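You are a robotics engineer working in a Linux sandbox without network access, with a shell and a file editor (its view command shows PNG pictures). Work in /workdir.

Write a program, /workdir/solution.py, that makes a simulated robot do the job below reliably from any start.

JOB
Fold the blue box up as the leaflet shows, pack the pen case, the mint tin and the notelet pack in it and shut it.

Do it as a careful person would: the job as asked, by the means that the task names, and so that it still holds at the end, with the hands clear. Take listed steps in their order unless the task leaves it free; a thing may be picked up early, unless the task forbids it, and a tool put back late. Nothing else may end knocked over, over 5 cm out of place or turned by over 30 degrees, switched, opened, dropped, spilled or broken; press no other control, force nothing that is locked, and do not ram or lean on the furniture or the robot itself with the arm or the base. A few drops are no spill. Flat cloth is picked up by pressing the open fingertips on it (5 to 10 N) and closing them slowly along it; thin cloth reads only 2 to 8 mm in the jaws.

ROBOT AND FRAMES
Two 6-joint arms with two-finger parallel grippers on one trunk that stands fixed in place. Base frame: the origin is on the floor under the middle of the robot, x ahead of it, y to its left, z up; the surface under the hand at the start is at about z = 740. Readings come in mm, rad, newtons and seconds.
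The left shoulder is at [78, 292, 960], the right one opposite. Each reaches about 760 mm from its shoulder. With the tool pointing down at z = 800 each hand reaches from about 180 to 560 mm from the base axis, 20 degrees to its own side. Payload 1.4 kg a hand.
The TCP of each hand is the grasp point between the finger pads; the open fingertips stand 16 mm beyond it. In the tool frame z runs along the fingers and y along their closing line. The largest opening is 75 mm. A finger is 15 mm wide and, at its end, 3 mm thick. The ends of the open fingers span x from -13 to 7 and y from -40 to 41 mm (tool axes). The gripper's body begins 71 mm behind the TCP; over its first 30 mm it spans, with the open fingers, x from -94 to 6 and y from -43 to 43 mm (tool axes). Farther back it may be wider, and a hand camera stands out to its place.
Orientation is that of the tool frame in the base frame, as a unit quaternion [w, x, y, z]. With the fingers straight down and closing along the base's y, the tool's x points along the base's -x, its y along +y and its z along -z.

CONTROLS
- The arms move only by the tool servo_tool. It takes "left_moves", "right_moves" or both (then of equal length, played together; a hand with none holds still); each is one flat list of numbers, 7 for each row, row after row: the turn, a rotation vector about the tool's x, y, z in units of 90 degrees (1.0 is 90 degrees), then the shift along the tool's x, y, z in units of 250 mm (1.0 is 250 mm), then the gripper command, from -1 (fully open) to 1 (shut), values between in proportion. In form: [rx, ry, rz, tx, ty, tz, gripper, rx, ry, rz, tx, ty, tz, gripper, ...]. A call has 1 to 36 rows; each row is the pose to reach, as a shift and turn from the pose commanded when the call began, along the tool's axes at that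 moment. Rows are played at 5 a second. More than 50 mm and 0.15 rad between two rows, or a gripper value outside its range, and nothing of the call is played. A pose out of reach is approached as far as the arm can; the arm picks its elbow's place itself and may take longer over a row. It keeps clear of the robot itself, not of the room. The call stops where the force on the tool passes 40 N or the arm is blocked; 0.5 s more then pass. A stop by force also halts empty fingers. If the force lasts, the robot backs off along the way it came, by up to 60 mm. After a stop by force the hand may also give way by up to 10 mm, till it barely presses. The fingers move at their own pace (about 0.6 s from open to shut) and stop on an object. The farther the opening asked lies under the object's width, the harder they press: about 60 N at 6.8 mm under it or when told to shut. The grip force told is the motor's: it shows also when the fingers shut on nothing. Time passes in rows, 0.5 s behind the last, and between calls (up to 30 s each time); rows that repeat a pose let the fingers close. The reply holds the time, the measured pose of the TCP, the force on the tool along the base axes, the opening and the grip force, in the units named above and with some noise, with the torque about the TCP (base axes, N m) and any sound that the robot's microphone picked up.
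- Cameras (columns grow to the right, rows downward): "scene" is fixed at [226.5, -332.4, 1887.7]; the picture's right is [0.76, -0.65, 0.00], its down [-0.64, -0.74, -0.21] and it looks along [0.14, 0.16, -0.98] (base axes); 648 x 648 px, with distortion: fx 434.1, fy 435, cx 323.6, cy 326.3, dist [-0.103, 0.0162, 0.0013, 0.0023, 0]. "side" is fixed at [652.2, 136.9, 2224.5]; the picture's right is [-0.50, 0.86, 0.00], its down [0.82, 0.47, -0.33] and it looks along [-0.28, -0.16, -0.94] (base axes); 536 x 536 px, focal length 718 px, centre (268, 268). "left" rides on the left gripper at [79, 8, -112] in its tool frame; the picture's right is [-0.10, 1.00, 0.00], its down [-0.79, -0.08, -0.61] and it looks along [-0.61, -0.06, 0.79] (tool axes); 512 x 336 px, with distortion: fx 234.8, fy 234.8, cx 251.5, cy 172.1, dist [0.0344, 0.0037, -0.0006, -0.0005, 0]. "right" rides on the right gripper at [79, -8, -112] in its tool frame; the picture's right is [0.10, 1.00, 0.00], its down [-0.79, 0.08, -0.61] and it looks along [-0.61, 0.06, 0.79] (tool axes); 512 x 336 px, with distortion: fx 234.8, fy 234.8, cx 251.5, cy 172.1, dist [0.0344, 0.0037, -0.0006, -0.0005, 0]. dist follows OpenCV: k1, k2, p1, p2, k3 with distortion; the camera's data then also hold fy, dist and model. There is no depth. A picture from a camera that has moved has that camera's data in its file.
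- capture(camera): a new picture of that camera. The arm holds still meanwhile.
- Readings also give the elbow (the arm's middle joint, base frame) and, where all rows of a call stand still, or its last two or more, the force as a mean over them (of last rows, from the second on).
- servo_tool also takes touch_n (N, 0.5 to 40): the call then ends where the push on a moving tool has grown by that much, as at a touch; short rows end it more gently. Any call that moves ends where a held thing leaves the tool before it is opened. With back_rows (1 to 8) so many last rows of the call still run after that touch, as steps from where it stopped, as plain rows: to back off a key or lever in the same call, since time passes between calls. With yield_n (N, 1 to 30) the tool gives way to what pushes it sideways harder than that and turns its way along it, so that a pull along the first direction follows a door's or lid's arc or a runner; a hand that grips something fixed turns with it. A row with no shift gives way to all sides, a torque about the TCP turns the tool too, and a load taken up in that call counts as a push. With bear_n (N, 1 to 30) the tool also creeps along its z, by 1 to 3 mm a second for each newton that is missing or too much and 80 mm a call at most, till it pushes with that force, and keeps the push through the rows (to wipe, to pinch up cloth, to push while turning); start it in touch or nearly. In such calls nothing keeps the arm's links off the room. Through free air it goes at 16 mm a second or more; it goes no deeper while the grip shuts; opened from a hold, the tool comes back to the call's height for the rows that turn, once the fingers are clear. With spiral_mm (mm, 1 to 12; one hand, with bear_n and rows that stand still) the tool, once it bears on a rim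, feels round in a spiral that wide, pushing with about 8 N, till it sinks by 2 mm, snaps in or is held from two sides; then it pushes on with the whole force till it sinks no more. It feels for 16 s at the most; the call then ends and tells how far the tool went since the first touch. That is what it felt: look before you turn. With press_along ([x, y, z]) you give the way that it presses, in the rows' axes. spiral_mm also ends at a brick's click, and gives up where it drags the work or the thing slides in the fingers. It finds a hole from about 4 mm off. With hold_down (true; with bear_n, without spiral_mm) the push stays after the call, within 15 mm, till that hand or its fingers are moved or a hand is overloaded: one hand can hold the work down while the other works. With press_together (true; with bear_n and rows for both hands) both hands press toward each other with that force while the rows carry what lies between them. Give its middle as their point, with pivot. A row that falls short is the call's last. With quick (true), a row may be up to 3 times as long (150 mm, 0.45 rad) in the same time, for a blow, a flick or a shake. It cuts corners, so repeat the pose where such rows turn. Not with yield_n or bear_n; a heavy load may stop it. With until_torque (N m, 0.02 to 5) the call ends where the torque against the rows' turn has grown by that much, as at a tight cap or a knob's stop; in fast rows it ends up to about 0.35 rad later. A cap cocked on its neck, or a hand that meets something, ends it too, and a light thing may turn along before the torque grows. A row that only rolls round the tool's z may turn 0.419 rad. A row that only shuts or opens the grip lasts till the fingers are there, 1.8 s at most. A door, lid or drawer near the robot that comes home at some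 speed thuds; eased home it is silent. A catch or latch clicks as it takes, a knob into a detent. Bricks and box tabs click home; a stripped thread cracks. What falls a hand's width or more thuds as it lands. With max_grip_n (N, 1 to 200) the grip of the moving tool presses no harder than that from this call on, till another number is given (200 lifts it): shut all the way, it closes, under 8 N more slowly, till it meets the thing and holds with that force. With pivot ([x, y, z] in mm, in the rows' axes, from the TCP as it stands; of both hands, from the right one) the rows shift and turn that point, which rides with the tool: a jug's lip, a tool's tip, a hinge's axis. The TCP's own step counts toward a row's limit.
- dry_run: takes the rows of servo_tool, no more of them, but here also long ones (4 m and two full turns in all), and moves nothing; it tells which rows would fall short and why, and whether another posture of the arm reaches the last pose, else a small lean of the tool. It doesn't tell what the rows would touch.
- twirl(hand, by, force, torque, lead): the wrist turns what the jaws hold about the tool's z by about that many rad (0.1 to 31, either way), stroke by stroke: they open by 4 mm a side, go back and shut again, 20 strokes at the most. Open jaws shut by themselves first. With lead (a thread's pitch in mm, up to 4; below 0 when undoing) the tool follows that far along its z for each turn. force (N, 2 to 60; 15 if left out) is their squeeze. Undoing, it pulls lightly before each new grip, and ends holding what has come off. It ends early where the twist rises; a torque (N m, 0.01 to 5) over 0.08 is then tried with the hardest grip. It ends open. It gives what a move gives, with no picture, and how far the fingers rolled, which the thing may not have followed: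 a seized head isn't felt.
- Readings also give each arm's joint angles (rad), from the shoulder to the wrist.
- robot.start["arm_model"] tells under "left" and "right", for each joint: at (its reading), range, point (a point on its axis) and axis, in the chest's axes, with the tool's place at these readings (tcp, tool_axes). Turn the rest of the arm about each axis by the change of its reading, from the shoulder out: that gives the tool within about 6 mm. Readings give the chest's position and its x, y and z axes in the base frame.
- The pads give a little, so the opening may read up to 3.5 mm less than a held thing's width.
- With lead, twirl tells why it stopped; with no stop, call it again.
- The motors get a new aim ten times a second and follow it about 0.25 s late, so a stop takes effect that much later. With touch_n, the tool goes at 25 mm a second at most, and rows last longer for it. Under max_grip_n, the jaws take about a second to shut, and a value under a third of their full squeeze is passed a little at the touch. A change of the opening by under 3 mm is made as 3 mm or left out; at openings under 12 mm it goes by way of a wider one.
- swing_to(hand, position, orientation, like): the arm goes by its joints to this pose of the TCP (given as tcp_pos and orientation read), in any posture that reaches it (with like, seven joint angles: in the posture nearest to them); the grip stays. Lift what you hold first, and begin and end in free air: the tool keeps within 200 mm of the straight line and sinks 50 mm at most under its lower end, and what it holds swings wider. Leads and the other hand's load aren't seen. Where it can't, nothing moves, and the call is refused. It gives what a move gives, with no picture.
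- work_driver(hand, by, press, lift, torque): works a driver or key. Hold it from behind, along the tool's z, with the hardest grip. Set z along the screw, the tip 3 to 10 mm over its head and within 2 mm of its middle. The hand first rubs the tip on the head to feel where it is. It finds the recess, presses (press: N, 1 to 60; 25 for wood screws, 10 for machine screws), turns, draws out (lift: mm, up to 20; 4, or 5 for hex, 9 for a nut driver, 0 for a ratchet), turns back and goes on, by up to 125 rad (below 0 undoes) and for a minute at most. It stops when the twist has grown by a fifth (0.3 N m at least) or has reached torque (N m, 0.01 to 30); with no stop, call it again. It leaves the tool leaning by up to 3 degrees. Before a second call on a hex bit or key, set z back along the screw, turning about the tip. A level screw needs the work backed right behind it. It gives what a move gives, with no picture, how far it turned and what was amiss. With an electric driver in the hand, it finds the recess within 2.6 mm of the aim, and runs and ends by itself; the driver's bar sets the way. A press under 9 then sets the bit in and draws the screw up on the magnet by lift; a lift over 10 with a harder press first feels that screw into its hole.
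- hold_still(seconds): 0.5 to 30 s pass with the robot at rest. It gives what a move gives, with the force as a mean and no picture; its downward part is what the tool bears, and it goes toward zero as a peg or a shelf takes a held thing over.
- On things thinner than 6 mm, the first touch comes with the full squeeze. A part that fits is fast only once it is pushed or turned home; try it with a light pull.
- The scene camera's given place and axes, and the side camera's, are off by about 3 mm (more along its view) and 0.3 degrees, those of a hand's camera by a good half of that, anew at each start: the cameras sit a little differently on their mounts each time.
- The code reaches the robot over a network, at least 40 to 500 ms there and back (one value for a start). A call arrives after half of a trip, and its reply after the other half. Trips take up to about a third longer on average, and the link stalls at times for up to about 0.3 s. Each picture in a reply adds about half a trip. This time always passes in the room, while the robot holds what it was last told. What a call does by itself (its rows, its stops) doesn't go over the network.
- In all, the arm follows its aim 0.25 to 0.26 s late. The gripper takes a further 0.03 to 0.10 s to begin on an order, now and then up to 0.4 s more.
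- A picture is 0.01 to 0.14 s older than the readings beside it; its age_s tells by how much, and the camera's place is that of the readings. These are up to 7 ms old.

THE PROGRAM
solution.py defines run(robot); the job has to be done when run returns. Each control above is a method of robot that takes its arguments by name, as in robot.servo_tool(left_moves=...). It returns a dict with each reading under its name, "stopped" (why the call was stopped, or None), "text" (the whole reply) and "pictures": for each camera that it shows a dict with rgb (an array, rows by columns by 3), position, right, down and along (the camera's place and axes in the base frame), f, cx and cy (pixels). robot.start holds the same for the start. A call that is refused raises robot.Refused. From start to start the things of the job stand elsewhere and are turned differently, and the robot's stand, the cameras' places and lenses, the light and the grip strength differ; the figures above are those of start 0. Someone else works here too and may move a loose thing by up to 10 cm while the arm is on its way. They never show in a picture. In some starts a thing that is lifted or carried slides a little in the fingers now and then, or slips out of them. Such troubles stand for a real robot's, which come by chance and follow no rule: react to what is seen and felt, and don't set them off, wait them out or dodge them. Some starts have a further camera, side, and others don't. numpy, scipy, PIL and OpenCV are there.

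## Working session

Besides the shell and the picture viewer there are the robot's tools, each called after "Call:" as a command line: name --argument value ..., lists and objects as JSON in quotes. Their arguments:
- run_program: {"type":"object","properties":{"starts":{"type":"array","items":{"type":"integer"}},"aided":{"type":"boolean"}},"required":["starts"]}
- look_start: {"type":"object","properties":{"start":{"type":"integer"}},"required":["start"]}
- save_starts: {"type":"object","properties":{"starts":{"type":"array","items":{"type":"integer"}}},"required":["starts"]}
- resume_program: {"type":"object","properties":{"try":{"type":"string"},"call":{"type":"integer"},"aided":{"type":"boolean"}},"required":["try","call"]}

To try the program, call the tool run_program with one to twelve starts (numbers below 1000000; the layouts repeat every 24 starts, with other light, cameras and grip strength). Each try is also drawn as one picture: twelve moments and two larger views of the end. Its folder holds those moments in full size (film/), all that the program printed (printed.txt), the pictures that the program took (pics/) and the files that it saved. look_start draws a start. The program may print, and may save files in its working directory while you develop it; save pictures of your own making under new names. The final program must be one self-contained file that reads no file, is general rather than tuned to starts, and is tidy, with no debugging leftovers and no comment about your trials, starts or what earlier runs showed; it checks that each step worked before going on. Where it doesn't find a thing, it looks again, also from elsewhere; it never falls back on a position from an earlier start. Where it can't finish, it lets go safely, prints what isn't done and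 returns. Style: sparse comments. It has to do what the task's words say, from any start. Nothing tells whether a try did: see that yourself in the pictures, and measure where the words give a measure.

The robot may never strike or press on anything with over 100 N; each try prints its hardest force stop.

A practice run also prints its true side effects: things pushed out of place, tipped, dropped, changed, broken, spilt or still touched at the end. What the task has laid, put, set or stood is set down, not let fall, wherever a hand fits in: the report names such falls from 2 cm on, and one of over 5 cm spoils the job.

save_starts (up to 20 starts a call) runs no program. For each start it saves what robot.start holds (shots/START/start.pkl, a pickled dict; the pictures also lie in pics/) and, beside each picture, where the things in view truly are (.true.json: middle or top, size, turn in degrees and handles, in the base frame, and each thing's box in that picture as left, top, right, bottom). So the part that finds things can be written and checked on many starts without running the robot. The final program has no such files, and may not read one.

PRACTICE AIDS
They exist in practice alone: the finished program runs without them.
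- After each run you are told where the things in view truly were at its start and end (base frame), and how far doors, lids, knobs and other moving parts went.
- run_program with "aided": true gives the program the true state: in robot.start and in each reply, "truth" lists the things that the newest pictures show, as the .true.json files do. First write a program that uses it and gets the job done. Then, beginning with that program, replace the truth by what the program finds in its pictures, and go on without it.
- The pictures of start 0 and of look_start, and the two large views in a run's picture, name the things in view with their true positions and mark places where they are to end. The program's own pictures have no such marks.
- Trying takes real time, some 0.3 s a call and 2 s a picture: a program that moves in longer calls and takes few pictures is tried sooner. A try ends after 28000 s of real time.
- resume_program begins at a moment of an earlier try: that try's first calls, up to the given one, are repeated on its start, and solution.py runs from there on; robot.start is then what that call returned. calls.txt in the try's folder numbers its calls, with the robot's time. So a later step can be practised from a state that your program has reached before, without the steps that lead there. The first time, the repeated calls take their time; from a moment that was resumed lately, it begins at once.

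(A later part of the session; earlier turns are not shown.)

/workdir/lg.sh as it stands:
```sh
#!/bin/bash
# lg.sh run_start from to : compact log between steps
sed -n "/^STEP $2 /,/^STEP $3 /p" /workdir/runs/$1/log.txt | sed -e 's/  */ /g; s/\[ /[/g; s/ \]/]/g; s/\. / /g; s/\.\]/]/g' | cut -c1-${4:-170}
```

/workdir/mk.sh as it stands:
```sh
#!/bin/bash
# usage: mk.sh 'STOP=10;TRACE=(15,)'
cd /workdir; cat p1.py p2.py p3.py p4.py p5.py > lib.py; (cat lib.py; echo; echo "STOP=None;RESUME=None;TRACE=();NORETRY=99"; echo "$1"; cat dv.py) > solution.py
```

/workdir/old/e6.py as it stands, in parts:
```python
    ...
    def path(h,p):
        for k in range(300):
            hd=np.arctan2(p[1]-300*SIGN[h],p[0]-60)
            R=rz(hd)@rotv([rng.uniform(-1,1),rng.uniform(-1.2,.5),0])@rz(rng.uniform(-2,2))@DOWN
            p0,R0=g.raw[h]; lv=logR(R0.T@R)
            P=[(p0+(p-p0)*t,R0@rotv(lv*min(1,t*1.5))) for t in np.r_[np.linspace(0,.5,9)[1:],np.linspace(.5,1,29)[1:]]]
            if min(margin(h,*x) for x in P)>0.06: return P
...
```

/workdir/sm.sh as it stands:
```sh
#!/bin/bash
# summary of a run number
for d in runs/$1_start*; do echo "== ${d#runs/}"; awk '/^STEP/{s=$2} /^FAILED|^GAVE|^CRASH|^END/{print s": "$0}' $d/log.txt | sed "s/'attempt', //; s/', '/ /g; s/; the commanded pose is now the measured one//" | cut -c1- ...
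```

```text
truly, parts that move: blue box right lid wing turns from 90 (shut) to 0 (open) degrees: 0 at the start, 0 to 149.2 on the way, 88.3 at the end; blue box lid turns from 90 (shut) to 0 (open) degrees: -0 at the start, -0.6 to 94.7 on the way, 94.5 at the end; blue box lid flap turns from 90 (shut) to 0 (open) degrees: 0 at the start, -9.1 to 134.1 on the way, 85.2 at the end; blue box right side turns from 90 (shut) to 0 (open) degrees: 0 at the start, 0 to 143.4 on the way, 89.6 at the end; blue box right back ear turns from 90 (shut) to 0 (open) degrees: 0 at the start, -16.6 to 150.5 on the way, 89.4 at the end; blue box back wall turns from 90 (shut) to 0 (open) degrees: -0 at the start, -1.9 to 90.5 on the way, 87.5 at the end; blue box right front ear turns from 90 (shut) to 0 (open) degrees: -0 at the start, -16.2 to 149.8 on the way, 89.6 at the end; blue box left lid wing turns from 90 (shut) to 0 (open) degrees: 0 at the start, 0 to 151 on the way, 89.5 at the end

start 161: the program ran to its end; ended at 1033 s after 664 calls; force stops 8, the hardest at 40 N; side effects: none; picture: runs/074_start161/film.png
truly, at the start (base frame, mm): blue box middle [431.0, 209.0, 741.0], turned -162.0 degrees; pen case middle [435.0, -248.0, 750.0], turned 139.0 degrees; blue box inside top [432.0, 207.0, 743.0], turned -162.0 degrees; mint tin middle [533.0, 453.0, 750.0], turned -69.0 degrees; notelet pack middle [428.0, 473.0, 749.0], turned 175.0 degrees; blue box right back ear middle [353.0, 62.0, 741.0], turned to 0.0 degrees (shut 90.0, open 0.0); blue box right lid wing middle [398.0, -44.0, 741.0], turned to 0.0 degrees (shut 90.0, open 0.0); blue box right side middle [316.0, 171.0, 741.0], turned to 0.0 degrees (shut 90.0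, open 0.0); blue box right front ear middle [280.0, 283.0, 741.0], turned to -0.0 degrees (shut 90.0, open 0.0); blue box inner wall middle [378.0, 371.0, 741.0], turned to 0.0 degrees (shut 90.0, open 0.0); blue box wall top middle [386.0, 345.0, 741.0], turned to -0.0 degrees (shut 90.0, open 0.0); blue box front wall middle [395.0, 319.0, 741.0], turned to -0.0 degrees (shut 90.0, open 0.0); blue box back wall middle [467.0, 99.0, 741.0], turned to -0.0 degrees (shut 90.0, open 0.0); blue box lid middle [502.0, -6.0, 741.0], turned to 0.0 degrees (shut 90.0, open 0.0); blue box left front ear middle [509.0, 358.0, 741.0], turned to -0.0 degrees (shut 90.0, open 0.0); blue box lid flap middle [535.0, -106.0, 741.0], turned to 0.0 degrees (shut 90.0, open 0.0)
truly, at the end (base frame, mm): blue box middle [394.0, 115.0, 741.0], turned -179.0 degrees; pen case middle [393.0, 68.0, 753.0], turned -179.0 degrees; blue box inside top [394.0, 113.0, 743.0], turned -179.0 degrees; mint tin middle [436.0, 144.0, 753.0], turned 91.0 degrees; notelet pack middle [353.0, 138.0, 752.0], turned 91.0 degrees; blue box wall top middle [393.0, 203.0, 790.0], turned to 85.9 degrees (shut 90.0, open 0.0); blue box front wall middle [393.0, 206.0, 766.0], turned to 89.4 degrees (shut 90.0, open 0.0); blue box inner wall middle [393.0, 199.0, 766.0], turned to 93.2 degrees (shut 90.0, open 0.0); blue box lid flap middle [393.0, 195.0, 764.0], turned to 85.2 degrees (shut 90.0, open 0.0); blue box right side middle [298.0, 113.0, 766.0], turned to 89.6 degrees (shut 90.0, open 0.0); blue box right lid wing middle [302.0, 108.0, 768.0], turned to 88.3 degrees (shut 90.0, open 0.0); blue box lid middle [394.0, 108.0, 786.0], turned to 94.5 degrees (shut 90.0, open 0.0); blue box right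 back ear middle [326.0, 25.0, 766.0], turned to 89.4 degrees (shut 90.0, open 0.0); blue box left lid wing middle [487.0, 112.0, 768.0], turned to 89.4 degrees (shut 90.0, open 0.0); blue box left side middle [491.0, 116.0, 766.0], turned to 89.6 degrees (shut 90.0, open 0.0); blue box back wall middle [396.0, 22.0, 766.0], turned to 87.5 degrees (shut 90.0, open 0.0)
truly, parts that move: blue box right back ear turns from 90 (shut) to 0 (open) degrees: 0 at the start, -15.5 to 149.3 on the way, 89.4 at the end; blue box right lid wing turns from 90 (shut) to 0 (open) degrees: 0 at the start, 0 to 149.2 on the way, 88.3 at the end; blue box right side turns from 90 (shut) to 0 (open) degrees: 0 at the start, 0 to 143.1 on the way, 89.6 at the end; blue box right front ear turns from 90 (shut) to 0 (open) degrees: -0 at the start, -14.9 to 149.1 on the way, 89.6 at the end; blue box inner wall turns from 90 (shut) to 0 (open) degrees: 0 at the start, -0.8 to 109.3 on the way, 93.2 at the end; blue box wall top turns from 90 (shut) to 0 (open) degrees: -0 at the start, -0 to 97.9 on the way, 85.9 at the end; blue box front wall turns from 90 (shut) to 0 (open) degrees: -0 at the start, -0.6 to 90.6 on the way, 89.4 at the end; blue box back wall turns from 90 (shut) to 0 (open) degrees: -0 at the start, -1.9 to 90.5 on the way, 87.5 at the end

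start 167: the program ran to its end; ended at 946 s after 522 calls; force stops 1, the hardest at 40 N; side effects: none; picture: runs/074_start167/film.png
truly, at the start (base frame, mm): blue box middle [441.0, -51.0, 741.0], turned 168.0 degrees; pen case middle [441.0, -552.0, 750.0], turned -26.0 degrees; blue box inside top [441.0, -53.0, 743.0], turned 168.0 degrees; mint tin middle [522.0, 250.0, 750.0], turned 53.0 degrees; notelet pack middle [296.0, 157.0, 749.0], turned -139.0 degrees; blue box right back ear middle [300.0, -139.0, 741.0], turned to 0.0 degrees (shut 90.0, open 0.0); blue box right lid wing middle [286.0, -253.0, 741.0], turned to 0.0 degrees (shut 90.0, open 0.0); blue box back wall middle [418.0, -165.0, 741.0], turned to -0.0 degrees (shut 90.0, open 0.0); blue box right side middle [323.0, -27.0, 741.0], turned to 0.0 degrees (shut 90.0, open 0.0); blue box lid middle [395.0, -273.0, 741.0], turned to 0.0 degrees (shut 90.0, open 0.0); blue box right front ear middle [347.0, 88.0, 741.0], turned to -0.0 degrees (shut 90.0, open 0.0); blue box lid flap middle [374.0, -377.0, 741.0], turned to 0.0 degrees (shut 90.0, open 0.0); blue box left back ear middle [536.0, -188.0, 741.0], turned to 0.0 degrees (shut 90.0, open 0.0); blue box front wall middle [465.0, 62.0, 741.0], turned to -0.0 degrees (shut 90.0, open 0.0); blue box left lid wing middle [503.0, -298.0, 741.0], turned to 0.0 degrees (shut 90.0, open 0.0); blue box wall top middle [470.0, 89.0, 741.0], turned to -0.0 degrees (shut 90.0, open 0.0)
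truly, at the end (base frame, mm): blue box middle [391.0, 121.0, 741.0], turned -179.0 degrees; pen case middle [391.0, 74.0, 753.0], turned 0.0 degrees; blue box inside top [391.0, 119.0, 743.0], turned -179.0 degrees; mint tin middle [429.0, 142.0, 753.0], turned 91.0 degrees; notelet pack middle [346.0, 144.0, 752.0], turned 91.0 degrees; blue box right front ear middle [322.0, 208.0, 766.0], turned to 89.6 degrees (shut 90.0, open 0.0); blue box wall top middle [389.0, 209.0, 790.0], turned to 86.5 degrees (shut 90.0, open 0.0); blue box front wall middle [389.0, 213.0, 766.0], turned to 89.4 degrees (shut 90.0, open 0.0); blue box inner wall middle [389.0, 206.0, 766.0], turned to 92.7 degrees (shut 90.0, open 0.0); blue box lid flap middle [390.0, 201.0, 764.0], turned to 85.8 degrees (shut 90.0, open 0.0); blue box right side middle [294.0, 120.0, 766.0], turned to 89.5 degrees (shut 90.0, open 0.0); blue box right lid wing middle [298.0, 116.0, 768.0], turned to 88.7 degrees (shut 90.0, open 0.0); blue box lid middle [391.0, 114.0, 786.0], turned to 94.1 degrees (shut 90.0, open 0.0); blue box right back ear middle [322.0, 32.0, 766.0], turned to 89.4 degrees (shut 90.0, open 0.0); blue box left lid wing middle [483.0, 118.0, 768.0], turned to 89.5 degrees (shut 90.0, open 0.0); blue box left side middle [487.0, 122.0, 766.0], turned to 89.5 degrees (shut 90.0, open 0.0)
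truly, parts that move: blue box right back ear turns from 90 (shut) to 0 (open) degrees: 0 at the start, -15.8 to 149.8 on the way, 89.4 at the end; blue box right lid wing turns from 90 (shut) to 0 (open) degrees: 0 at the start, 0 to 149.6 on the way, 88.7 at the end; blue box back wall turns from 90 (shut) to 0 (open) degrees: -0 at the start, -1.9 to 90.5 on the way, 88 at the end; blue box right side turns from 90 (shut) to 0 (open) degrees: 0 at the start, 0 to 143.2 on the way, 89.5 at the end; blue box lid turns from 90 (shut) to 0 (open) degrees: 0 at the start, -0.7 to 94.1 on the way, 94.1 at the end; blue box right front ear turns from 90 (shut) to 0 (open) degrees: -0 at the start, -15 to 149.3 on the way, 89.6 at the end; blue box lid flap turns from 90 (shut) to 0 (open) degrees: 0 at the start, -11.1 to 132.9 on the way, 85.8 at the end; blue box left back ear turns from 90 (shut) to 0 (open) degrees: 0 at the start, -23.7 to 148.7 on the way, 89.4 at the end

start 154: the program ran to its end; ended at 246 s after 173 calls; force stops 0; side effects: none; picture: runs/074_start154/film.png
truly, at the start (base frame, mm): blue box middle [388.0, -163.0, 741.0], turned -2.0 degrees; pen case middle [312.0, -443.0, 750.0], turned 175.0 degrees; blue box inside top [389.0, -162.0, 743.0], turned -2.0 degrees; mint tin middle [451.0, 451.0, 750.0], turned -70.0 degrees; notelet pack middle [189.0, 62.0, 749.0], turned -164.0 degrees; blue box left lid wing middle [286.0, 70.0, 741.0], turned to 0.0 degrees (shut 90.0, open 0.0); blue box front wall middle [385.0, -279.0, 741.0], turned to -0.0 degrees (shut 90.0, open 0.0); blue box wall top middle [384.0, -306.0, 741.0], turned to -0.0 degrees (shut 90.0, open 0.0); blue box left back ear middle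 [272.0, -44.0, 741.0], turned to 0.0 degrees (shut 90.0, open 0.0); blue box inner wall middle [383.0, -333.0, 741.0], turned to 0.0 degrees (shut 90.0, open 0.0); blue box left side middle [268.0, -159.0, 741.0], turned to 0.0 degrees (shut 90.0, open 0.0); blue box left front ear middle [264.0, -277.0, 741.0], turned to -0.0 degrees (shut 90.0, open 0.0); blue box lid middle [396.0, 63.0, 741.0], turned to 0.0 degrees (shut 90.0, open 0.0); blue box right side middle [509.0, -167.0, 741.0], turned to 0.0 degrees (shut 90.0, open 0.0); blue box right front ear middle [505.0, -285.0, 741.0], turned to -0.0 degrees (shut 90.0, open 0.0); blue box back wall middle [392.0, -48.0, 741.0], turned to -0.0 degrees (shut 90.0, open 0.0)
truly, at the end (base frame, mm): blue box middle [388.0, -163.0, 741.0], turned -2.0 degrees; pen case middle [343.0, -442.0, 750.0], turned 180.0 degrees; blue box inside top [389.0, -162.0, 743.0], turned -2.0 degrees; mint tin middle [451.0, 451.0, 750.0], turned -70.0 degrees; notelet pack middle [189.0, 62.0, 749.0], turned -164.0 degrees; blue box left front ear middle [264.0, -277.0, 741.0], turned to -0.0 degrees (shut 90.0, open 0.0); blue box inner wall middle [383.0, -333.0, 741.0], turned to 0.0 degrees (shut 90.0, open 0.0); blue box wall top middle [384.0, -306.0, 741.0], turned to -0.0 degrees (shut 90.0, open 0.0); blue box front wall middle [385.0, -279.0, 741.0], turned to -0.0 degrees (shut 90.0, open 0.0); blue box left side middle [268.0, -159.0, 741.0], turned to 0.0 degrees (shut 90.0, open 0.0); blue box lid flap middle [400.0, 169.0, 741.0], turned to 0.0 degrees (shut 90.0, open 0.0); blue box left lid wing middle [286.0, 70.0, 741.0], turned to 0.0 degrees (shut 90.0, open 0.0); blue box right front ear middle [505.0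, -285.0, 741.0], turned to -0.0 degrees (shut 90.0, open 0.0); blue box left back ear middle [272.0, -44.0, 741.0], turned to 0.0 degrees (shut 90.0, open 0.0); blue box lid middle [396.0, 63.0, 741.0], turned to 0.0 degrees (shut 90.0, open 0.0); blue box right side middle [509.0, -167.0, 741.0], turned to 0.0 degrees (shut 90.0, open 0.0)
truly, parts that move: blue box left lid wing turns from 90 (shut) to 0 (open) degrees: 0 at the start, 0 to 0 on the way, 0 at the end; blue box front wall turns from 90 (shut) to 0 (open) degrees: -0 at the start, -0 to -0 on the way, -0 at the end; blue box wall top turns from 90 (shut) to 0 (open) degrees: -0 at the start, -0 to -0 on the way, -0 at the end; blue box left back ear turns from 90 (shut) to 0 (open) degrees: 0 at the start, 0 to 0 on the way, 0 at the end; blue box inner wall turns from 90 (shut) to 0 (open) degrees: 0 at the start, 0 to 0 on the way, 0 at the end; blue box left side turns from 90 (shut) to 0 (open) degrees: 0 at the start, 0 to 0 on the way, 0 at the end; blue box left front ear turns from 90 (shut) to 0 (open) degrees: -0 at the start, -0 to -0 on the way, -0 at the end; blue box lid turns from 90 (shut) to 0 (open) degrees: 0 at the start, 0 to 0 on the way, 0 at the end
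Could not set the notelet pack aside: the fingers do not get round the notelet pack. Not done: set the notelet pack aside, fold a side up, fold the other side up, fold an ear in, fold an ear in, fold an ear in, fold an ear in, lift the front wall, fold the front wall up, fold the inner wall down, lock the front wall, fold the back wall up, fold a wing in, fold a wing in, fold the flap in, pack the pen case, pack the mint tin, pack the notelet pack, check the contents, shut the lid, take the hands away

start 151: the program ran to its end; ended at 1001 s after 487 calls; force stops 0; side effects: none; picture: runs/074_start151/film.png
truly, at the start (base frame, mm): blue box middle [425.0, -87.0, 741.0], turned 168.0 degrees; pen case middle [434.0, -548.0, 750.0], turned -135.0 degrees; blue box inside top [425.0, -89.0, 743.0], turned 168.0 degrees; mint tin middle [307.0, 336.0, 750.0], turned 86.0 degrees; notelet pack middle [422.0, 164.0, 749.0], turned 11.0 degrees; blue box right back ear middle [283.0, -176.0, 741.0], turned to 0.0 degrees (shut 90.0, open 0.0); blue box right front ear middle [331.0, 52.0, 741.0], turned to -0.0 degrees (shut 90.0, open 0.0); blue box back wall middle [401.0, -201.0, 741.0], turned to -0.0 degrees (shut 90.0, open 0.0); blue box right lid wing middle [270.0, -289.0, 741.0], turned to 0.0 degrees (shut 90.0, open 0.0); blue box lid middle [379.0, -309.0, 741.0], turned to 0.0 degrees (shut 90.0, open 0.0); blue box right side middle [307.0, -63.0, 741.0], turned to 0.0 degrees (shut 90.0, open 0.0); blue box inner wall middle [460.0, 79.0, 741.0], turned to 0.0 degrees (shut 90.0, open 0.0); blue box wall top middle [454.0, 53.0, 741.0], turned to -0.0 degrees (shut 90.0, open 0.0); blue box front wall middle [448.0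, 26.0, 741.0], turned to -0.0 degrees (shut 90.0, open 0.0); blue box left back ear middle [519.0, -225.0, 741.0], turned to 0.0 degrees (shut 90.0, open 0.0); blue box left lid wing middle [486.0, -335.0, 741.0], turned to 0.0 degrees (shut 90.0, open 0.0)
truly, at the end (base frame, mm): blue box middle [394.0, 116.0, 741.0], turned -179.0 degrees; pen case middle [396.0, 72.0, 753.0], turned 1.0 degrees; blue box inside top [394.0, 114.0, 743.0], turned -179.0 degrees; mint tin middle [434.0, 145.0, 753.0], turned -89.0 degrees; notelet pack middle [352.0, 140.0, 752.0], turned -89.0 degrees; blue box right front ear middle [325.0, 203.0, 766.0], turned to 89.6 degrees (shut 90.0, open 0.0); blue box wall top middle [392.0, 204.0, 790.0], turned to 86.6 degrees (shut 90.0, open 0.0); blue box front wall middle [392.0, 208.0, 766.0], turned to 89.4 degrees (shut 90.0, open 0.0); blue box inner wall middle [392.0, 201.0, 766.0], turned to 92.6 degrees (shut 90.0, open 0.0); blue box lid flap middle [392.0, 196.0, 763.0], turned to 85.0 degrees (shut 90.0, open 0.0); blue box right side middle [298.0, 113.0, 766.0], turned to 89.6 degrees (shut 90.0, open 0.0); blue box right lid wing middle [302.0, 109.0, 767.0], turned to 88.3 degrees (shut 90.0, open 0.0); blue box left front ear middle [459.0, 206.0, 766.0], turned to 89.6 degrees (shut 90.0, open 0.0); blue box lid middle [394.0, 109.0, 786.0], turned to 94.7 degrees (shut 90.0, open 0.0); blue box right back ear middle [327.0, 26.0, 766.0], turned to 89.4 degrees (shut 90.0, open 0.0); blue box left lid wing middle [486.0, 114.0, 767.0], turned to 89.6 degrees (shut 90.0, open 0.0)
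truly, parts that move: blue box right back ear turns from 90 (shut) to 0 (open) degrees: 0 at the start, -16.2 to 149.9 on the way, 89.4 at the end; blue box right front ear turns from 90 (shut) to 0 (open) degrees: -0 at the start, -15.4 to 149.1 on the way, 89.6 at the end; blue box back wall turns from 90 (shut) to 0 (open) degrees: -0 at the start, -1.9 to 90.5 on the way, 87.5 at the end; blue box right lid wing turns from 90 (shut) to 0 (open) degrees: 0 at the start, 0 to 149 on the way, 88.3 at the end; blue box lid turns from 90 (shut) to 0 (open) degrees: 0 at the start, -0.4 to 94.7 on the way, 94.7 at the end; blue box right side turns from 90 (shut) to 0 (open) degrees: 0 at the start, 0 to 143.2 on the way, 89.6 at the end; blue box inner wall turns from 90 (shut) to 0 (open) degrees: 0 at the start, 0 to 109.9 on the way, 92.6 at the end; blue box wall top turns from 90 (shut) to 0 (open) degrees: -0 at the start, -0 to 100.9 on the way, 86.6 at the end

start 163: the program ran to its end; ended at 1165 s after 581 calls; force stops 6, the hardest at 40 N; side effects: none; picture: runs/074_start163/film.png
truly, at the start (base frame, mm): blue box middle [343.0, -84.0, 741.0], turned 173.0 degrees; pen case middle [283.0, -526.0, 750.0], turned 29.0 degrees; blue box inside top [343.0, -86.0, 743.0], turned 173.0 degrees; mint tin middle [402.0, 199.0, 750.0], turned 169.0 degrees; notelet pack middle [232.0, 238.0, 749.0], turned 29.0 degrees; blue box back wall middle [328.0, -199.0, 741.0], turned to -0.0 degrees (shut 90.0, open 0.0); blue box lid middle [314.0, -309.0, 741.0], turned to 0.0 degrees (shut 90.0, open 0.0); blue box left back ear middle [447.0, -214.0, 741.0], turned to 0.0 degrees (shut 90.0, open 0.0); blue box right back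 ear middle [209.0, -183.0, 741.0], turned to 0.0 degrees (shut 90.0, open 0.0); blue box left lid wing middle [423.0, -326.0, 741.0], turned to 0.0 degrees (shut 90.0, open 0.0); blue box right front ear middle [239.0, 48.0, 741.0], turned to -0.0 degrees (shut 90.0, open 0.0); blue box right lid wing middle [203.0, -297.0, 741.0], turned to 0.0 degrees (shut 90.0, open 0.0); blue box left side middle [463.0, -100.0, 741.0], turned to 0.0 degrees (shut 90.0, open 0.0); blue box wall top middle [362.0, 58.0, 741.0], turned to -0.0 degrees (shut 90.0, open 0.0); blue box inner wall middle [365.0, 84.0, 741.0], turned to 0.0 degrees (shut 90.0, open 0.0); blue box right side middle [223.0, -69.0, 741.0], turned to 0.0 degrees (shut 90.0, open 0.0)
truly, at the end (base frame, mm): blue box middle [384.0, 123.0, 741.0], turned -180.0 degrees; pen case middle [386.0, 76.0, 753.0], turned 180.0 degrees; blue box inside top [384.0, 121.0, 743.0], turned -180.0 degrees; notelet pack middle [345.0, 149.0, 752.0], turned -89.0 degrees; blue box right front ear middle [316.0, 210.0, 766.0], turned to 89.6 degrees (shut 90.0, open 0.0); blue box wall top middle [384.0, 211.0, 790.0], turned to 85.8 degrees (shut 90.0, open 0.0); blue box front wall middle [384.0, 214.0, 766.0], turned to 89.4 degrees (shut 90.0, open 0.0); blue box inner wall middle [384.0, 207.0, 766.0], turned to 93.4 degrees (shut 90.0, open 0.0); blue box lid flap middle [384.0, 203.0, 763.0], turned to 85.1 degrees (shut 90.0, open 0.0); blue box right side middle [288.0, 122.0, 766.0], turned to 89.6 degrees (shut 90.0, open 0.0); blue box right lid wing middle [292.0, 117.0, 767.0], turned to 88.1 degrees (shut 90.0, open 0.0); blue box left front ear middle [451.0, 211.0, 766.0], turned to 89.6 degrees (shut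 90.0, open 0.0); blue box lid middle [384.0, 115.0, 786.0], turned to 94.6 degrees (shut 90.0, open 0.0); blue box right back ear middle [316.0, 33.0, 766.0], turned to 89.4 degrees (shut 90.0, open 0.0); blue box left lid wing middle [477.0, 119.0, 767.0], turned to 89.0 degrees (shut 90.0, open 0.0); blue box left side middle [481.0, 123.0, 766.0], turned to 89.6 degrees (shut 90.0, open 0.0)
truly, parts that move: blue box back wall turns from 90 (shut) to 0 (open) degrees: -0 at the start, -1.9 to 90.5 on the way, 87.5 at the end; blue box lid turns from 90 (shut) to 0 (open) degrees: 0 at the start, -0.7 to 94.6 on the way, 94.6 at the end; blue box left back ear turns from 90 (shut) to 0 (open) degrees: 0 at the start, -24.2 to 149.3 on the way, 89.4 at the end; blue box right back ear turns from 90 (shut) to 0 (open) degrees: 0 at the start, -14.9 to 150.2 on the way, 89.4 at the end; blue box left lid wing turns from 90 (shut) to 0 (open) degrees: 0 at the start, 0 to 149.9 on the way, 89 at the end; blue box right front ear turns from 90 (shut) to 0 (open) degrees: -0 at the start, -14.6 to 149.6 on the way, 89.6 at the end; blue box right lid wing turns from 90 (shut) to 0 (open) degrees: 0 at the start, 0 to 148.5 on the way, 88.1 at the end; blue box left side turns from 90 (shut) to 0 (open) degrees: 0 at the start, 0 to 146.2 on the way, 89.6 at the end

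start 160: the program ran to its end; ended at 891 s after 538 calls; force stops 0; side effects: none; picture: runs/074_start160/film.png
truly, at the start (base frame, mm): blue box middle [447.0, -133.0, 741.0], turned 32.0 degrees; pen case middle [448.0, -433.0, 750.0], turned 77.0 degrees; blue box inside top [446.0, -131.0, 743.0], turned 32.0 degrees; mint tin middle [518.0, 213.0, 750.0], turned 27.0 degrees; notelet pack middle [564.0, 364.0, 749.0], turned 61.0 degrees; blue box left side middle [344.0, -196.0, 741.0], turned to 0.0 degrees (shut 90.0, open 0.0); blue box left back ear middle [284.0, -98.0, 741.0], turned to 0.0 degrees (shut 90.0, open 0.0); blue box back wall middle [386.0, -34.0, 741.0], turned to -0.0 degrees (shut 90.0, open 0.0); blue box left front ear middle [406.0, -296.0, 741.0], turned to -0.0 degrees (shut 90.0, open 0.0); blue box front wall middle [508.0, -231.0, 741.0], turned to -0.0 degrees (shut 90.0, open 0.0); blue box wall top middle [522.0, -254.0, 741.0], turned to -0.0 degrees (shut 90.0, open 0.0); blue box left lid wing middle [231.0, 4.0, 741.0], turned to 0.0 degrees (shut 90.0, open 0.0); blue box inner wall middle [537.0, -277.0, 741.0], turned to 0.0 degrees (shut 90.0, open 0.0); blue box right side middle [549.0, -69.0, 741.0], turned to 0.0 degrees (shut 90.0, open 0.0); blue box lid middle [327.0, 59.0, 741.0], turned to -0.0 degrees (shut 90.0, open 0.0); blue box right back ear middle [488.0, 29.0, 741.0], turned to 0.0 degrees (shut 90.0, open 0.0)
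truly, at the end (base frame, mm): blue box middle [392.0, -115.0, 741.0], turned -1.0 degrees; pen case middle [393.0, -153.0, 753.0], turned 178.0 degrees; blue box inside top [392.0, -114.0, 743.0], turned -1.0 degrees; mint tin middle [434.0, -91.0, 753.0], turned -90.0 degrees; notelet pack middle [349.0, -90.0, 752.0], turned -91.0 degrees; blue box left front ear middle [322.0, -202.0, 766.0], turned to 89.6 degrees (shut 90.0, open 0.0); blue box wall top middle [389.0, -204.0, 790.0], turned to 85.7 degrees (shut 90.0, open 0.0); blue box front wall middle [389.0, -207.0, 766.0], turned to 89.4 degrees (shut 90.0, open 0.0); blue box inner wall middle [389.0, -200.0, 766.0], turned to 93.4 degrees (shut 90.0, open 0.0); blue box lid flap middle [389.0, -195.0, 764.0], turned to 85.3 degrees (shut 90.0, open 0.0); blue box left side middle [295.0, -113.0, 766.0], turned to 89.6 degrees (shut 90.0, open 0.0); blue box left lid wing middle [299.0, -108.0, 768.0], turned to 88.6 degrees (shut 90.0, open 0.0); blue box right front ear middle [457.0, -205.0, 766.0], turned to 89.6 degrees (shut 90.0, open 0.0); blue box lid middle [392.0, -108.0, 787.0], turned to 94.4 degrees (shut 90.0, open 0.0); blue box left back ear middle [324.0, -25.0, 766.0], turned to 89.8 degrees (shut 90.0, open 0.0); blue box right lid wing middle [484.0, -113.0, 768.0], turned to 89.2 degrees (shut 90.0, open 0.0)
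truly, parts that move: blue box left side turns from 90 (shut) to 0 (open) degrees: 0 at the start, 0 to 143.2 on the way, 89.6 at the end; blue box left back ear turns from 90 (shut) to 0 (open) degrees: 0 at the start, -16 to 149.4 on the way, 89.8 at the end; blue box back wall turns from 90 (shut) to 0 (open) degrees: -0 at the start, -2 to 90.5 on the way, 87.5 at the end; blue box left front ear turns from 90 (shut) to 0 (open) degrees: -0 at the start, -15.2 to 149.2 on the way, 89.6 at the end; blue box front wall turns from 90 (shut) to 0 (open) degrees: -0 at the start, -0.5 to 90.6 on the way, 89.4 at the end; blue box wall top turns from 90 (shut) to 0 (open) degrees: -0 at the start, -0 to 97.9 on the way, 85.7 at the end; blue box left lid wing turns from 90 (shut) to 0 (open) degrees: 0 at the start, 0 to 149.7 on the way, 88.6 at the end; blue box inner wall turns from 90 (shut) to 0 (open) degrees: 0 at the start, 0 to 109.8 on the way, 93.4 at the end
```

```bash
cd /workdir && ./mk.sh 'STOP=7' && sed -n '/def hook/,/def bring_blank/p' p5.py
```

```text
    def hook(self, hand, crease, inset, opening, press, grip, limit, seconds):
        """Press one finger on the card, catch its edge with the other, and rock the hand to lift that edge.

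        Returns the opening at which the jaws held the card. Once it is pinched, they keep it.
        """
        def rock(tilt, width, push=0, height=0):
            return tip(crease(self.box), complex(inset, 2 + height), -tilt, width, HIND_FINGER, (0.18 - 1j) * push)

        self.go(hand, rock(-4, opening, height=11), step=25, max_grip_n=grip)
        self.settle(hand)
        try:
            self.go(hand, rock(-4, opening), rock(-4, opening, press), step=6)
            press *= limit / max(self.reply[hand + '_force'][2], limit)
            self.go(hand, rock(-4, WALL + inset, press).but(width=0), rest=3)
            span = self.width(hand)
            self.go(hand, rock(7, span - 2, press).but(width=0), rock(33, span - 10, 0.8 * press).but(width=0),
                    swing=6, max_grip_n=23)
            self.wait(seconds)
            held = self.width(hand)
            if not 0.8 < held < 8:
                self.go(hand, rock(33, held, 10).but(width=0), rock(30, 75, 10),
                        rock(28, 75, height=3), rock(10, 75, height=30))
            return held
        except Failed:
            self.go(hand, self.aim[hand].but(40 * Z, force=ZERO), step=15)
            self.let_go(hand, 75, 0)
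            return 0

    def hover(self, crease, box):
        return tip(crease(box), 19 + 70j, 0, 75, HIND_FINGER)

    def draw_nearer(self):
        hand = 'left' if self.box.point(60 * Y)[1] > 0 else 'right'
        self.park(*SIGN)
        self.hold_down(hand, 60, 14)
        self.go(hand, self.aim[hand].but((self.at(self.work).origin - self.box.origin).clip(-90, 90)), step=10)
        self.release(hand)

    def lift_side(self):
        def extremes(crease):
            return [self.hover(crease, self.box)] + [tip(crease(self.box), 19 + 2j, tilt, 70, HIND_FINGER, push)
                                                     for tilt, push in ((5, 0), (4, 5 - 28j), (-38, 0))]

        ways = [(hand, partial(side_crease, s, camera, v))
                for s, v, hand, camera in product(self.open_sides, (0, -30, 30, -60, 60, -75, 75), SIGN, (1, -1))]
        try:
            hand, crease = self.choose(ways, extremes, least=4)
        except Failed:
            self.draw_nearer()
            raise
        name = 'side', crease.args[0]
        self.state.setdefault(name, 0)
        self.park(OTHER[hand])
        for limit in PUSH_LIMITS:
            self.approach(hand, partial(self.hover, crease), [name])
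            held = self.hook(hand, crease, *(FLAT_STROKE if self.state[name] < 12 else RAISED_STROKE), limit, seconds=3)
            if 0.8 < held < 8:
                break
            self.state[name] = min(self.state[name] + (15 if held > 8 else 5), 40)
        else:
            raise Failed('its edge does not come up')
        self.state[name] = 68
        self.go(hand, on_side(crease, 15, self.box, 122, -9))
        self.wait(4)
        self.check_grip(hand, CARD)
        self.go(hand, on_side(crease, 15, self.box, 92, -9))
        self.let_go(hand, opening=44, away=80)
        self.confirm(hand, name)
        return name[1]

    def bring_blank(self):
```

Call:
run_program --starts '[164,154]' --aided true

```text
start 164: the program ran to its end; ended at 302 s after 213 calls; force stops 0; side effects: none; picture: runs/075_start164/film.png
truly, at the start (base frame, mm): blue box middle [264.0, 14.0, 741.0], turned 179.0 degrees; pen case middle [342.0, -526.0, 750.0], turned -137.0 degrees; blue box inside top [263.0, 12.0, 743.0], turned 179.0 degrees; mint tin middle [400.0, 295.0, 750.0], turned 35.0 degrees; notelet pack middle [258.0, 317.0, 749.0], turned -81.0 degrees; blue box back wall middle [261.0, -102.0, 741.0], turned to -0.0 degrees (shut 90.0, open 0.0); blue box left back ear middle [381.0, -104.0, 741.0], turned to 0.0 degrees (shut 90.0, open 0.0); blue box inner wall middle [268.0, 184.0, 741.0], turned to 0.0 degrees (shut 90.0, open 0.0); blue box left front ear middle [387.0, 129.0, 741.0], turned to -0.0 degrees (shut 90.0, open 0.0); blue box wall top middle [267.0, 157.0, 741.0], turned to -0.0 degrees (shut 90.0, open 0.0); blue box front wall middle [266.0, 130.0, 741.0], turned to -0.0 degrees (shut 90.0, open 0.0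); blue box lid middle [258.0, -212.0, 741.0], turned to 0.0 degrees (shut 90.0, open 0.0); blue box left lid wing middle [369.0, -218.0, 741.0], turned to 0.0 degrees (shut 90.0, open 0.0); blue box left side middle [384.0, 11.0, 741.0], turned to 0.0 degrees (shut 90.0, open 0.0); blue box right side middle [143.0, 17.0, 741.0], turned to 0.0 degrees (shut 90.0, open 0.0); blue box lid flap middle [256.0, -318.0, 741.0], turned to 0.0 degrees (shut 90.0, open 0.0)
truly, at the end (base frame, mm): blue box middle [352.0, -19.0, 742.0], turned -164.0 degrees; pen case middle [342.0, -526.0, 750.0], turned -137.0 degrees; blue box inside top [352.0, -21.0, 743.0], turned -164.0 degrees; mint tin middle [399.0, 315.0, 750.0], turned 0.0 degrees; notelet pack middle [258.0, 317.0, 749.0], turned -81.0 degrees; blue box right side middle [257.0, -47.0, 766.0], turned to 85.2 degrees (shut 90.0, open 0.0); blue box right front ear middle [222.0, 65.0, 765.0], turned to -4.4 degrees (shut 90.0, open 0.0); blue box right back ear middle [287.0, -158.0, 765.0], turned to -5.0 degrees (shut 90.0, open 0.0); blue box front wall middle [319.0, 92.0, 742.0], turned to 0.2 degrees (shut 90.0, open 0.0); blue box wall top middle [311.0, 118.0, 742.0], turned to 0.0 degrees (shut 90.0, open 0.0); blue box back wall middle [384.0, -130.0, 742.0], turned to -0.2 degrees (shut 90.0, open 0.0); blue box inner wall middle [303.0, 144.0, 742.0], turned to -0.0 degrees (shut 90.0, open 0.0); blue box left side middle [446.0, 8.0, 766.0], turned to 85.7 degrees (shut 90.0, open 0.0); blue box right lid wing middle [310.0, -271.0, 742.0], turned to 0.2 degrees (shut 90.0, open 0.0); blue box left front ear middle [417.0, 122.0, 765.0], turned to -9.5 degrees (shut 90.0, open 0.0); blue box left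 back ear middle [483.0, -100.0, 765.0], turned to -9.8 degrees (shut 90.0, open 0.0)
truly, parts that move: blue box back wall turns from 90 (shut) to 0 (open) degrees: -0 at the start, -0.3 to 0.3 on the way, -0.2 at the end; blue box left back ear turns from 90 (shut) to 0 (open) degrees: 0 at the start, -23.2 to 0.2 on the way, -9.8 at the end; blue box inner wall turns from 90 (shut) to 0 (open) degrees: 0 at the start, 0 to 0 on the way, -0 at the end; blue box left front ear turns from 90 (shut) to 0 (open) degrees: -0 at the start, -22.8 to -0 on the way, -9.5 at the end; blue box wall top turns from 90 (shut) to 0 (open) degrees: -0 at the start, -0 to -0 on the way, 0 at the end; blue box front wall turns from 90 (shut) to 0 (open) degrees: -0 at the start, -0 to 0.4 on the way, 0.2 at the end; blue box lid turns from 90 (shut) to 0 (open) degrees: 0 at the start, -0.3 to 0 on the way, 0 at the end; blue box left lid wing turns from 90 (shut) to 0 (open) degrees: 0 at the start, 0 to 0.4 on the way, 0.4 at the end

start 154: the program ran to its end; ended at 461 s after 307 calls; force stops 0; side effects: none; picture: runs/075_start154/film.png
truly, at the start (base frame, mm): blue box middle [388.0, -163.0, 741.0], turned -2.0 degrees; pen case middle [312.0, -443.0, 750.0], turned 175.0 degrees; blue box inside top [389.0, -162.0, 743.0], turned -2.0 degrees; mint tin middle [451.0, 451.0, 750.0], turned -70.0 degrees; notelet pack middle [189.0, 62.0, 749.0], turned -164.0 degrees; blue box left lid wing middle [286.0, 70.0, 741.0], turned to 0.0 degrees (shut 90.0, open 0.0); blue box front wall middle [385.0, -279.0, 741.0], turned to -0.0 degrees (shut 90.0, open 0.0); blue box wall top middle [384.0, -306.0, 741.0], turned to -0.0 degrees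 (shut 90.0, open 0.0); blue box left back ear middle [272.0, -44.0, 741.0], turned to 0.0 degrees (shut 90.0, open 0.0); blue box inner wall middle [383.0, -333.0, 741.0], turned to 0.0 degrees (shut 90.0, open 0.0); blue box left side middle [268.0, -159.0, 741.0], turned to 0.0 degrees (shut 90.0, open 0.0); blue box left front ear middle [264.0, -277.0, 741.0], turned to -0.0 degrees (shut 90.0, open 0.0); blue box lid middle [396.0, 63.0, 741.0], turned to 0.0 degrees (shut 90.0, open 0.0); blue box right side middle [509.0, -167.0, 741.0], turned to 0.0 degrees (shut 90.0, open 0.0); blue box right front ear middle [505.0, -285.0, 741.0], turned to -0.0 degrees (shut 90.0, open 0.0); blue box back wall middle [392.0, -48.0, 741.0], turned to -0.0 degrees (shut 90.0, open 0.0)
truly, at the end (base frame, mm): blue box middle [407.0, -6.0, 741.0], turned 6.0 degrees; pen case middle [344.0, -441.0, 750.0], turned 180.0 degrees; blue box inside top [407.0, -4.0, 743.0], turned 6.0 degrees; mint tin middle [451.0, 451.0, 750.0], turned -70.0 degrees; notelet pack middle [282.0, 418.0, 749.0], turned 90.0 degrees; blue box left side middle [309.0, -17.0, 766.0], turned to 85.4 degrees (shut 90.0, open 0.0); blue box left back ear middle [294.0, 98.0, 765.0], turned to -5.8 degrees (shut 90.0, open 0.0); blue box left front ear middle [319.0, -133.0, 765.0], turned to -5.3 degrees (shut 90.0, open 0.0); blue box back wall middle [395.0, 109.0, 741.0], turned to 0.0 degrees (shut 90.0, open 0.0); blue box front wall middle [419.0, -121.0, 741.0], turned to -0.0 degrees (shut 90.0, open 0.0); blue box wall top middle [422.0, -148.0, 742.0], turned to 0.1 degrees (shut 90.0, open 0.0); blue box right side middle [504.0, 4.0, 766.0], turned to 86.5 degrees (shut 90.0, open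 0.0); blue box inner wall middle [425.0, -175.0, 742.0], turned to 0.1 degrees (shut 90.0, open 0.0); blue box left lid wing middle [272.0, 210.0, 742.0], turned to 0.6 degrees (shut 90.0, open 0.0); blue box right back ear middle [497.0, 119.0, 765.0], turned to -11.7 degrees (shut 90.0, open 0.0); blue box right front ear middle [522.0, -111.0, 765.0], turned to -11.5 degrees (shut 90.0, open 0.0)
truly, parts that move: blue box left lid wing turns from 90 (shut) to 0 (open) degrees: 0 at the start, 0 to 0.7 on the way, 0.6 at the end; blue box front wall turns from 90 (shut) to 0 (open) degrees: -0 at the start, -0 to 0.4 on the way, -0 at the end; blue box wall top turns from 90 (shut) to 0 (open) degrees: -0 at the start, -0.1 to 0.1 on the way, 0.1 at the end; blue box left back ear turns from 90 (shut) to 0 (open) degrees: 0 at the start, -17.4 to 0.4 on the way, -5.8 at the end; blue box inner wall turns from 90 (shut) to 0 (open) degrees: 0 at the start, 0 to 0.1 on the way, 0.1 at the end; blue box left side turns from 90 (shut) to 0 (open) degrees: 0 at the start, 0 to 143.7 on the way, 85.4 at the end; blue box left front ear turns from 90 (shut) to 0 (open) degrees: -0 at the start, -17 to 0.2 on the way, -5.3 at the end; blue box lid turns from 90 (shut) to 0 (open) degrees: 0 at the start, -0.1 to 0 on the way, -0 at the end
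```

```bash
cd /workdir && ./sm.sh 075 140; ./lg.sh 075_start154 4 5 125 | head -40
```

```text
== 075_start154
4: FAILED 78 the fingers do not get round the notelet pack ['make_room pick']
6: END ok 305 t 459 real 732
 true 307 [407. 6. 173.9]
== 075_start164
6: END ok 211 t 300 real 541
 true 213 [351.6 -19.4 196.4]
STEP 4 set the notelet pack aside call 71 t 111 real 174
 item 74 notelet pack left 0 [186.1 63.7] 15.3 e 4.6 true [189.0, 62.0, 749.0] 16.0 0
 item 76 notelet pack left 0 [186 64.6] 14.0 e 3.2 true [189.0, 62.0, 749.0] 16.0 0
 77 pick l at [207.5 223.2 35.9] lag [-3.1 2.8 1] F [-4 -3 -3] w 75.0 0
 78 pick l at [210 218.3 18.3] lag [-0.7 -2.1 7.5] F [-1 1 5] w 74.8 0
FAILED 78 the fingers do not get round the notelet pack ['make_room', 'pick']
 true 80 [388.4 163.4 182.1]
 look 0.97 90 [388.3 163.4 182.1] err [-2.6 0.8 0.1]
 item 91 notelet pack scene 0 None None e inf true [189.0, 62.0, 749.0] 16.0 0
 item 92 notelet pack side 0 [206.9 81.9] 18.4 e 101.1 true [189.0, 62.0, 749.0] 16.0 0
 item 93 notelet pack right 0 None None e inf true [189.0, 62.0, 749.0] 16.0 0
 item 94 notelet pack left 0 [197.8 73.4] 17.4 e 22.0 true [189.0, 62.0, 749.0] 16.0 0
 item 96 notelet pack scene 0 None None e inf true [189.0, 62.0, 749.0] 16.0 0
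 item 97 notelet pack side 0 [207.7 66.3] 101.3 e 28.5 true [189.0, 62.0, 749.0] 16.0 0
 item 98 notelet pack right 0 None None e inf true [189.0, 62.0, 749.0] 16.0 0
 item 99 notelet pack left 0 None None e inf true [189.0, 62.0, 749.0] 16.0 0
 item 101 notelet pack scene 0 None None e inf true [189.0, 62.0, 749.0] 16.0 0
 item 102 notelet pack side 0 [207.7 66.3] 101.3 e 28.5 true [189.0, 62.0, 749.0] 16.0 0
 item 103 notelet pack right 0 None None e inf true [189.0, 62.0, 749.0] 16.0 0
 item 104 notelet pack left 0 None None e inf true [189.0, 62.0, 749.0] 16.0 0
 item 107 notelet pack left 0 [186.8 63.9] 15.5 e 4.0 true [189.0, 62.0, 749.0] 16.0 0
 108 pick l at [209.1 221.7 29] lag [-0.5 1.8 -1.9] F [-2 0 2] w 75.0 0
 109 pick l at [211.4 219 10.7] lag [1.8 -0.8 3.8] F [1 2 3] w 74.9 0
 110 pinch l at [210.6 217.9 10.6] lag [0.9 -1.9 3.7] F [0 1 1] w 49.4 33
 111 pick l at [210.3 218.5 26] lag [0.7 -1.4 -0.9] F [0 0 -2] w 49.4 34
 look 0.96 114 [388.3 163.4 182.1] err [-2.5 0.6 0.1]
 item 114 notelet pack left 20 [283.8 423.8] 90.0 e 16.5 true [284.0, 415.0, 766.0] 90.0 1
 115 put l at [127.8 576.8 25.6] lag [-1.5 -2.3 -1.3] F [0 0 1] w 49.4 34
 116 put l at [129.9 579.8 9.2] lag [0.6 0.7 3.4] F [0 -1 4] w 49.4 34
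 117 put l at [130.5 579.6 9.3] lag [1.1 0.5 3.5] F [0 1 1] w 62.4 0
 118 put l at [131.2 579.2 75.3] lag [1.9 0.1 -0.5] F [0 0 0] w 62.4 0
 item 120 notelet pack left 0 [280 422.5] 90.0 e 1.0 true [282.0, 418.0, 749.0] 90.0 0
STEP 5 fold a side up call 120 t 179 real 282
```

```bash
cd /workdir && grep -m1 plan runs/075_start164/log.txt | sed 's/  */ /g' | cut -c1-200; ./lg.sh 075_start164 6 7 115 | head -40
```

```text
 plan [350 -20 196] [400 150 166] edge 200.0 leaflet [ 566.6 -243.2] 430.5
STEP 6 fold the other side up call 138 t 202 real 357
 look 0.95 141 [330.4 -24.4 194.8] err [3.5 -0.2 -0.1]
 143 straddle l at [-100.3 -6.3 28.5] lag [-0.5 2.5 5] F [-2 1 1] w 56.2 0
 144 straddle l at [-98.6 -8.6 17.1] lag [1.2 0.2 1.6] F [2 -3 1] w 56.2 0
 145 pinch l at [-99.6 -8.4 15.4] lag [0.2 0.3 -0.1] F [0 -1 2] w 2.2 53
 146 drag l at [-112.5 -10.9 15.4] lag [3.8 0.4 -0.1] F [3 -4 0] w 2.2 53
 look 0.96 150 [339.2 -23 195.6] err [4.5 0.6 0.3]
 look 0.96 153 [339.2 -23 195.6] err [4.6 -0.6 0.2]
 155 hook l at [72.5 68.7 17] lag [-0.5 1.6 4] F [-1 0 2] w 74.9 0
 156 hook l at [73.2 60 -2.4] lag [0.2 -7.2 -4.4] F [-1 0 27] w 74.6 0
 157 hook l at [76.2 60.6 -0.9] lag [3.3 -6.5 -2.9] F [2 0 28] w 63.8 13
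 158 hook l at [80.8 65.4 1.4] lag [7.8 -1.7 -0.6] F [7 -3 22] w 49.8 4
 159 hook l at [61.9 64.4 -10.9] lag [-11.1 -2.7 -12.9] F [1 2 18] w 0.5 0
 true 161 [342 -22 195.4] s+=16
 162 hook l at [75 64.6 27.6] lag [-0.7 -3 -4.4] F [-1 4 0] w 75.0 0
 look 0.94 165 [347 -19.6 195.2] err [4.1 -1.1 0.3]
 167 hook l at [85.2 66.9 15.4] lag [-1.3 -0.7 2.4] F [0 -8 1] w 66.0 0
 168 hook l at [86.1 63.8 2.7] lag [-0.4 -3.8 0.7] F [0 0 18] w 65.8 0
 169 hook l at [92.1 64.7 2.9] lag [5.6 -2.9 0.9] F [5 -5 21] w 45.2 14
 170 hook l at [97.6 66.4 7.3] lag [11.1 -1.2 5.3] F [3 5 16] w 40.3 18
 171 hook l at [97.4 66.6 9.2] lag [10.9 -1 7.2] F [4 1 16] w 36.4 18
 true 173 [341.2 -21 195.5] s+=57
 174 hook l at [80.6 67.3 29.2] lag [-0.3 -0.1 -2.8] F [0 -3 0] w 75.0 0
 look 0.94 177 [345.4 -20 195.5] err [3.9 -1.3 0.1] s+=29
 179 hook l at [84.9 69 18.2] lag [-2 1.5 5.2] F [0 -5 1] w 65.9 0
 180 hook l at [87 66 2.5] lag [0 -1.5 0.5] F [0 2 20] w 65.8 0
 181 hook l at [90.9 66.8 3] lag [4 -0.6 1] F [4 2 19] w 39.6 7
 !! 182 ['stopped in row 7 (left hand): the held thing left the tool; the commanded pose is now the measured one']
 183 move l at [82.6 67.3 -2.4] lag [-4.3 -0.2 -4.4] F [1 1 13] w 2.5 22
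 183 move r at [173 273.9 209.4] lag [-1.8 0.7 -0.6] F [-3 1 1] w 75.0 0
 183 hook l at [82.6 67.3 -2.4] lag [-4.3 -0.2 -4.4] F [1 1 13] w 2.5 22
 184 hook l at [82.8 66.9 -3.2] lag [-4.1 -0.6 -5.2] F [4 -3 12] w 2.5 22
 true 186 [337 -22 195.1] s+=121
 187 lift_side l at [82.3 73.1 12.9] lag [1.1 4.8 7.2] F [1 1 1] w 2.5 22
 true 190 [344.2 -23.4 195.5] s+=119
 191 lift_side l at [87.7 68.1 8.1] lag [-2.9 3.5 1.6] F [1 -3 2] w 2.5 22
 look 0.95 195 [346.4 -20 196.2] err [5 -0.7 -0.1] s+=70
 look 0.95 199 [346.4 -20 196.2] err [4.6 -0.5 -0.1] e++=1(-6) e+-=0(-6)
 201 straddle l at [102.6 -6.4 26.9] lag [2.2 1.9 5] F [1 0 1] w 56.8 0
 202 straddle l at [96.7 -8.4 14.1] lag [-0.8 -0.1 -0.3] F [0 0 1] w 56.8 0
```

```bash
cd /workdir && ls runs/074_start164/pics | grep png | sort -n | tail -42 | sed 's/.png//' | tr '\n' ' '; python3 - <<'E'
import glob,os,cv2,numpy as np
P=sorted(glob.glob('runs/074_start164/pics/*.png'),key=lambda p:int(os.path.basename(p).split('_')[0]))
H=[p for p in P if 'scene' not in p][-16:]
T=[]
for p in H:
    t=cv2.resize(cv2.imread(p),(320,210),interpolation=cv2.INTER_AREA); cv2.putText(t,os.path.basename(p)[:-4],(4,16),0,0.5,(0,0,255),2); T.append(t)
cv2.imwrite('v/f164.png',np.vstack([np.hstack(T[i:i+4]) for i in range(0,16,4)]))
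E
```

```text
115_left 116_scene 119_right 120_scene 129_right 130_scene 132_right 133_scene 143_right 144_scene 146_right 147_scene 155_right 156_scene 158_right 159_scene 169_right 170_scene 180_right 181_scene 191_right 192_scene 202_right 203_scene 215_right 216_scene 226_right 227_scene 236_right 237_scene 253_scene 255_scene 257_right 258_scene 266_scene 268_scene 270_right 271_scene 279_scene 281_scene 283_right 284_scene 
```

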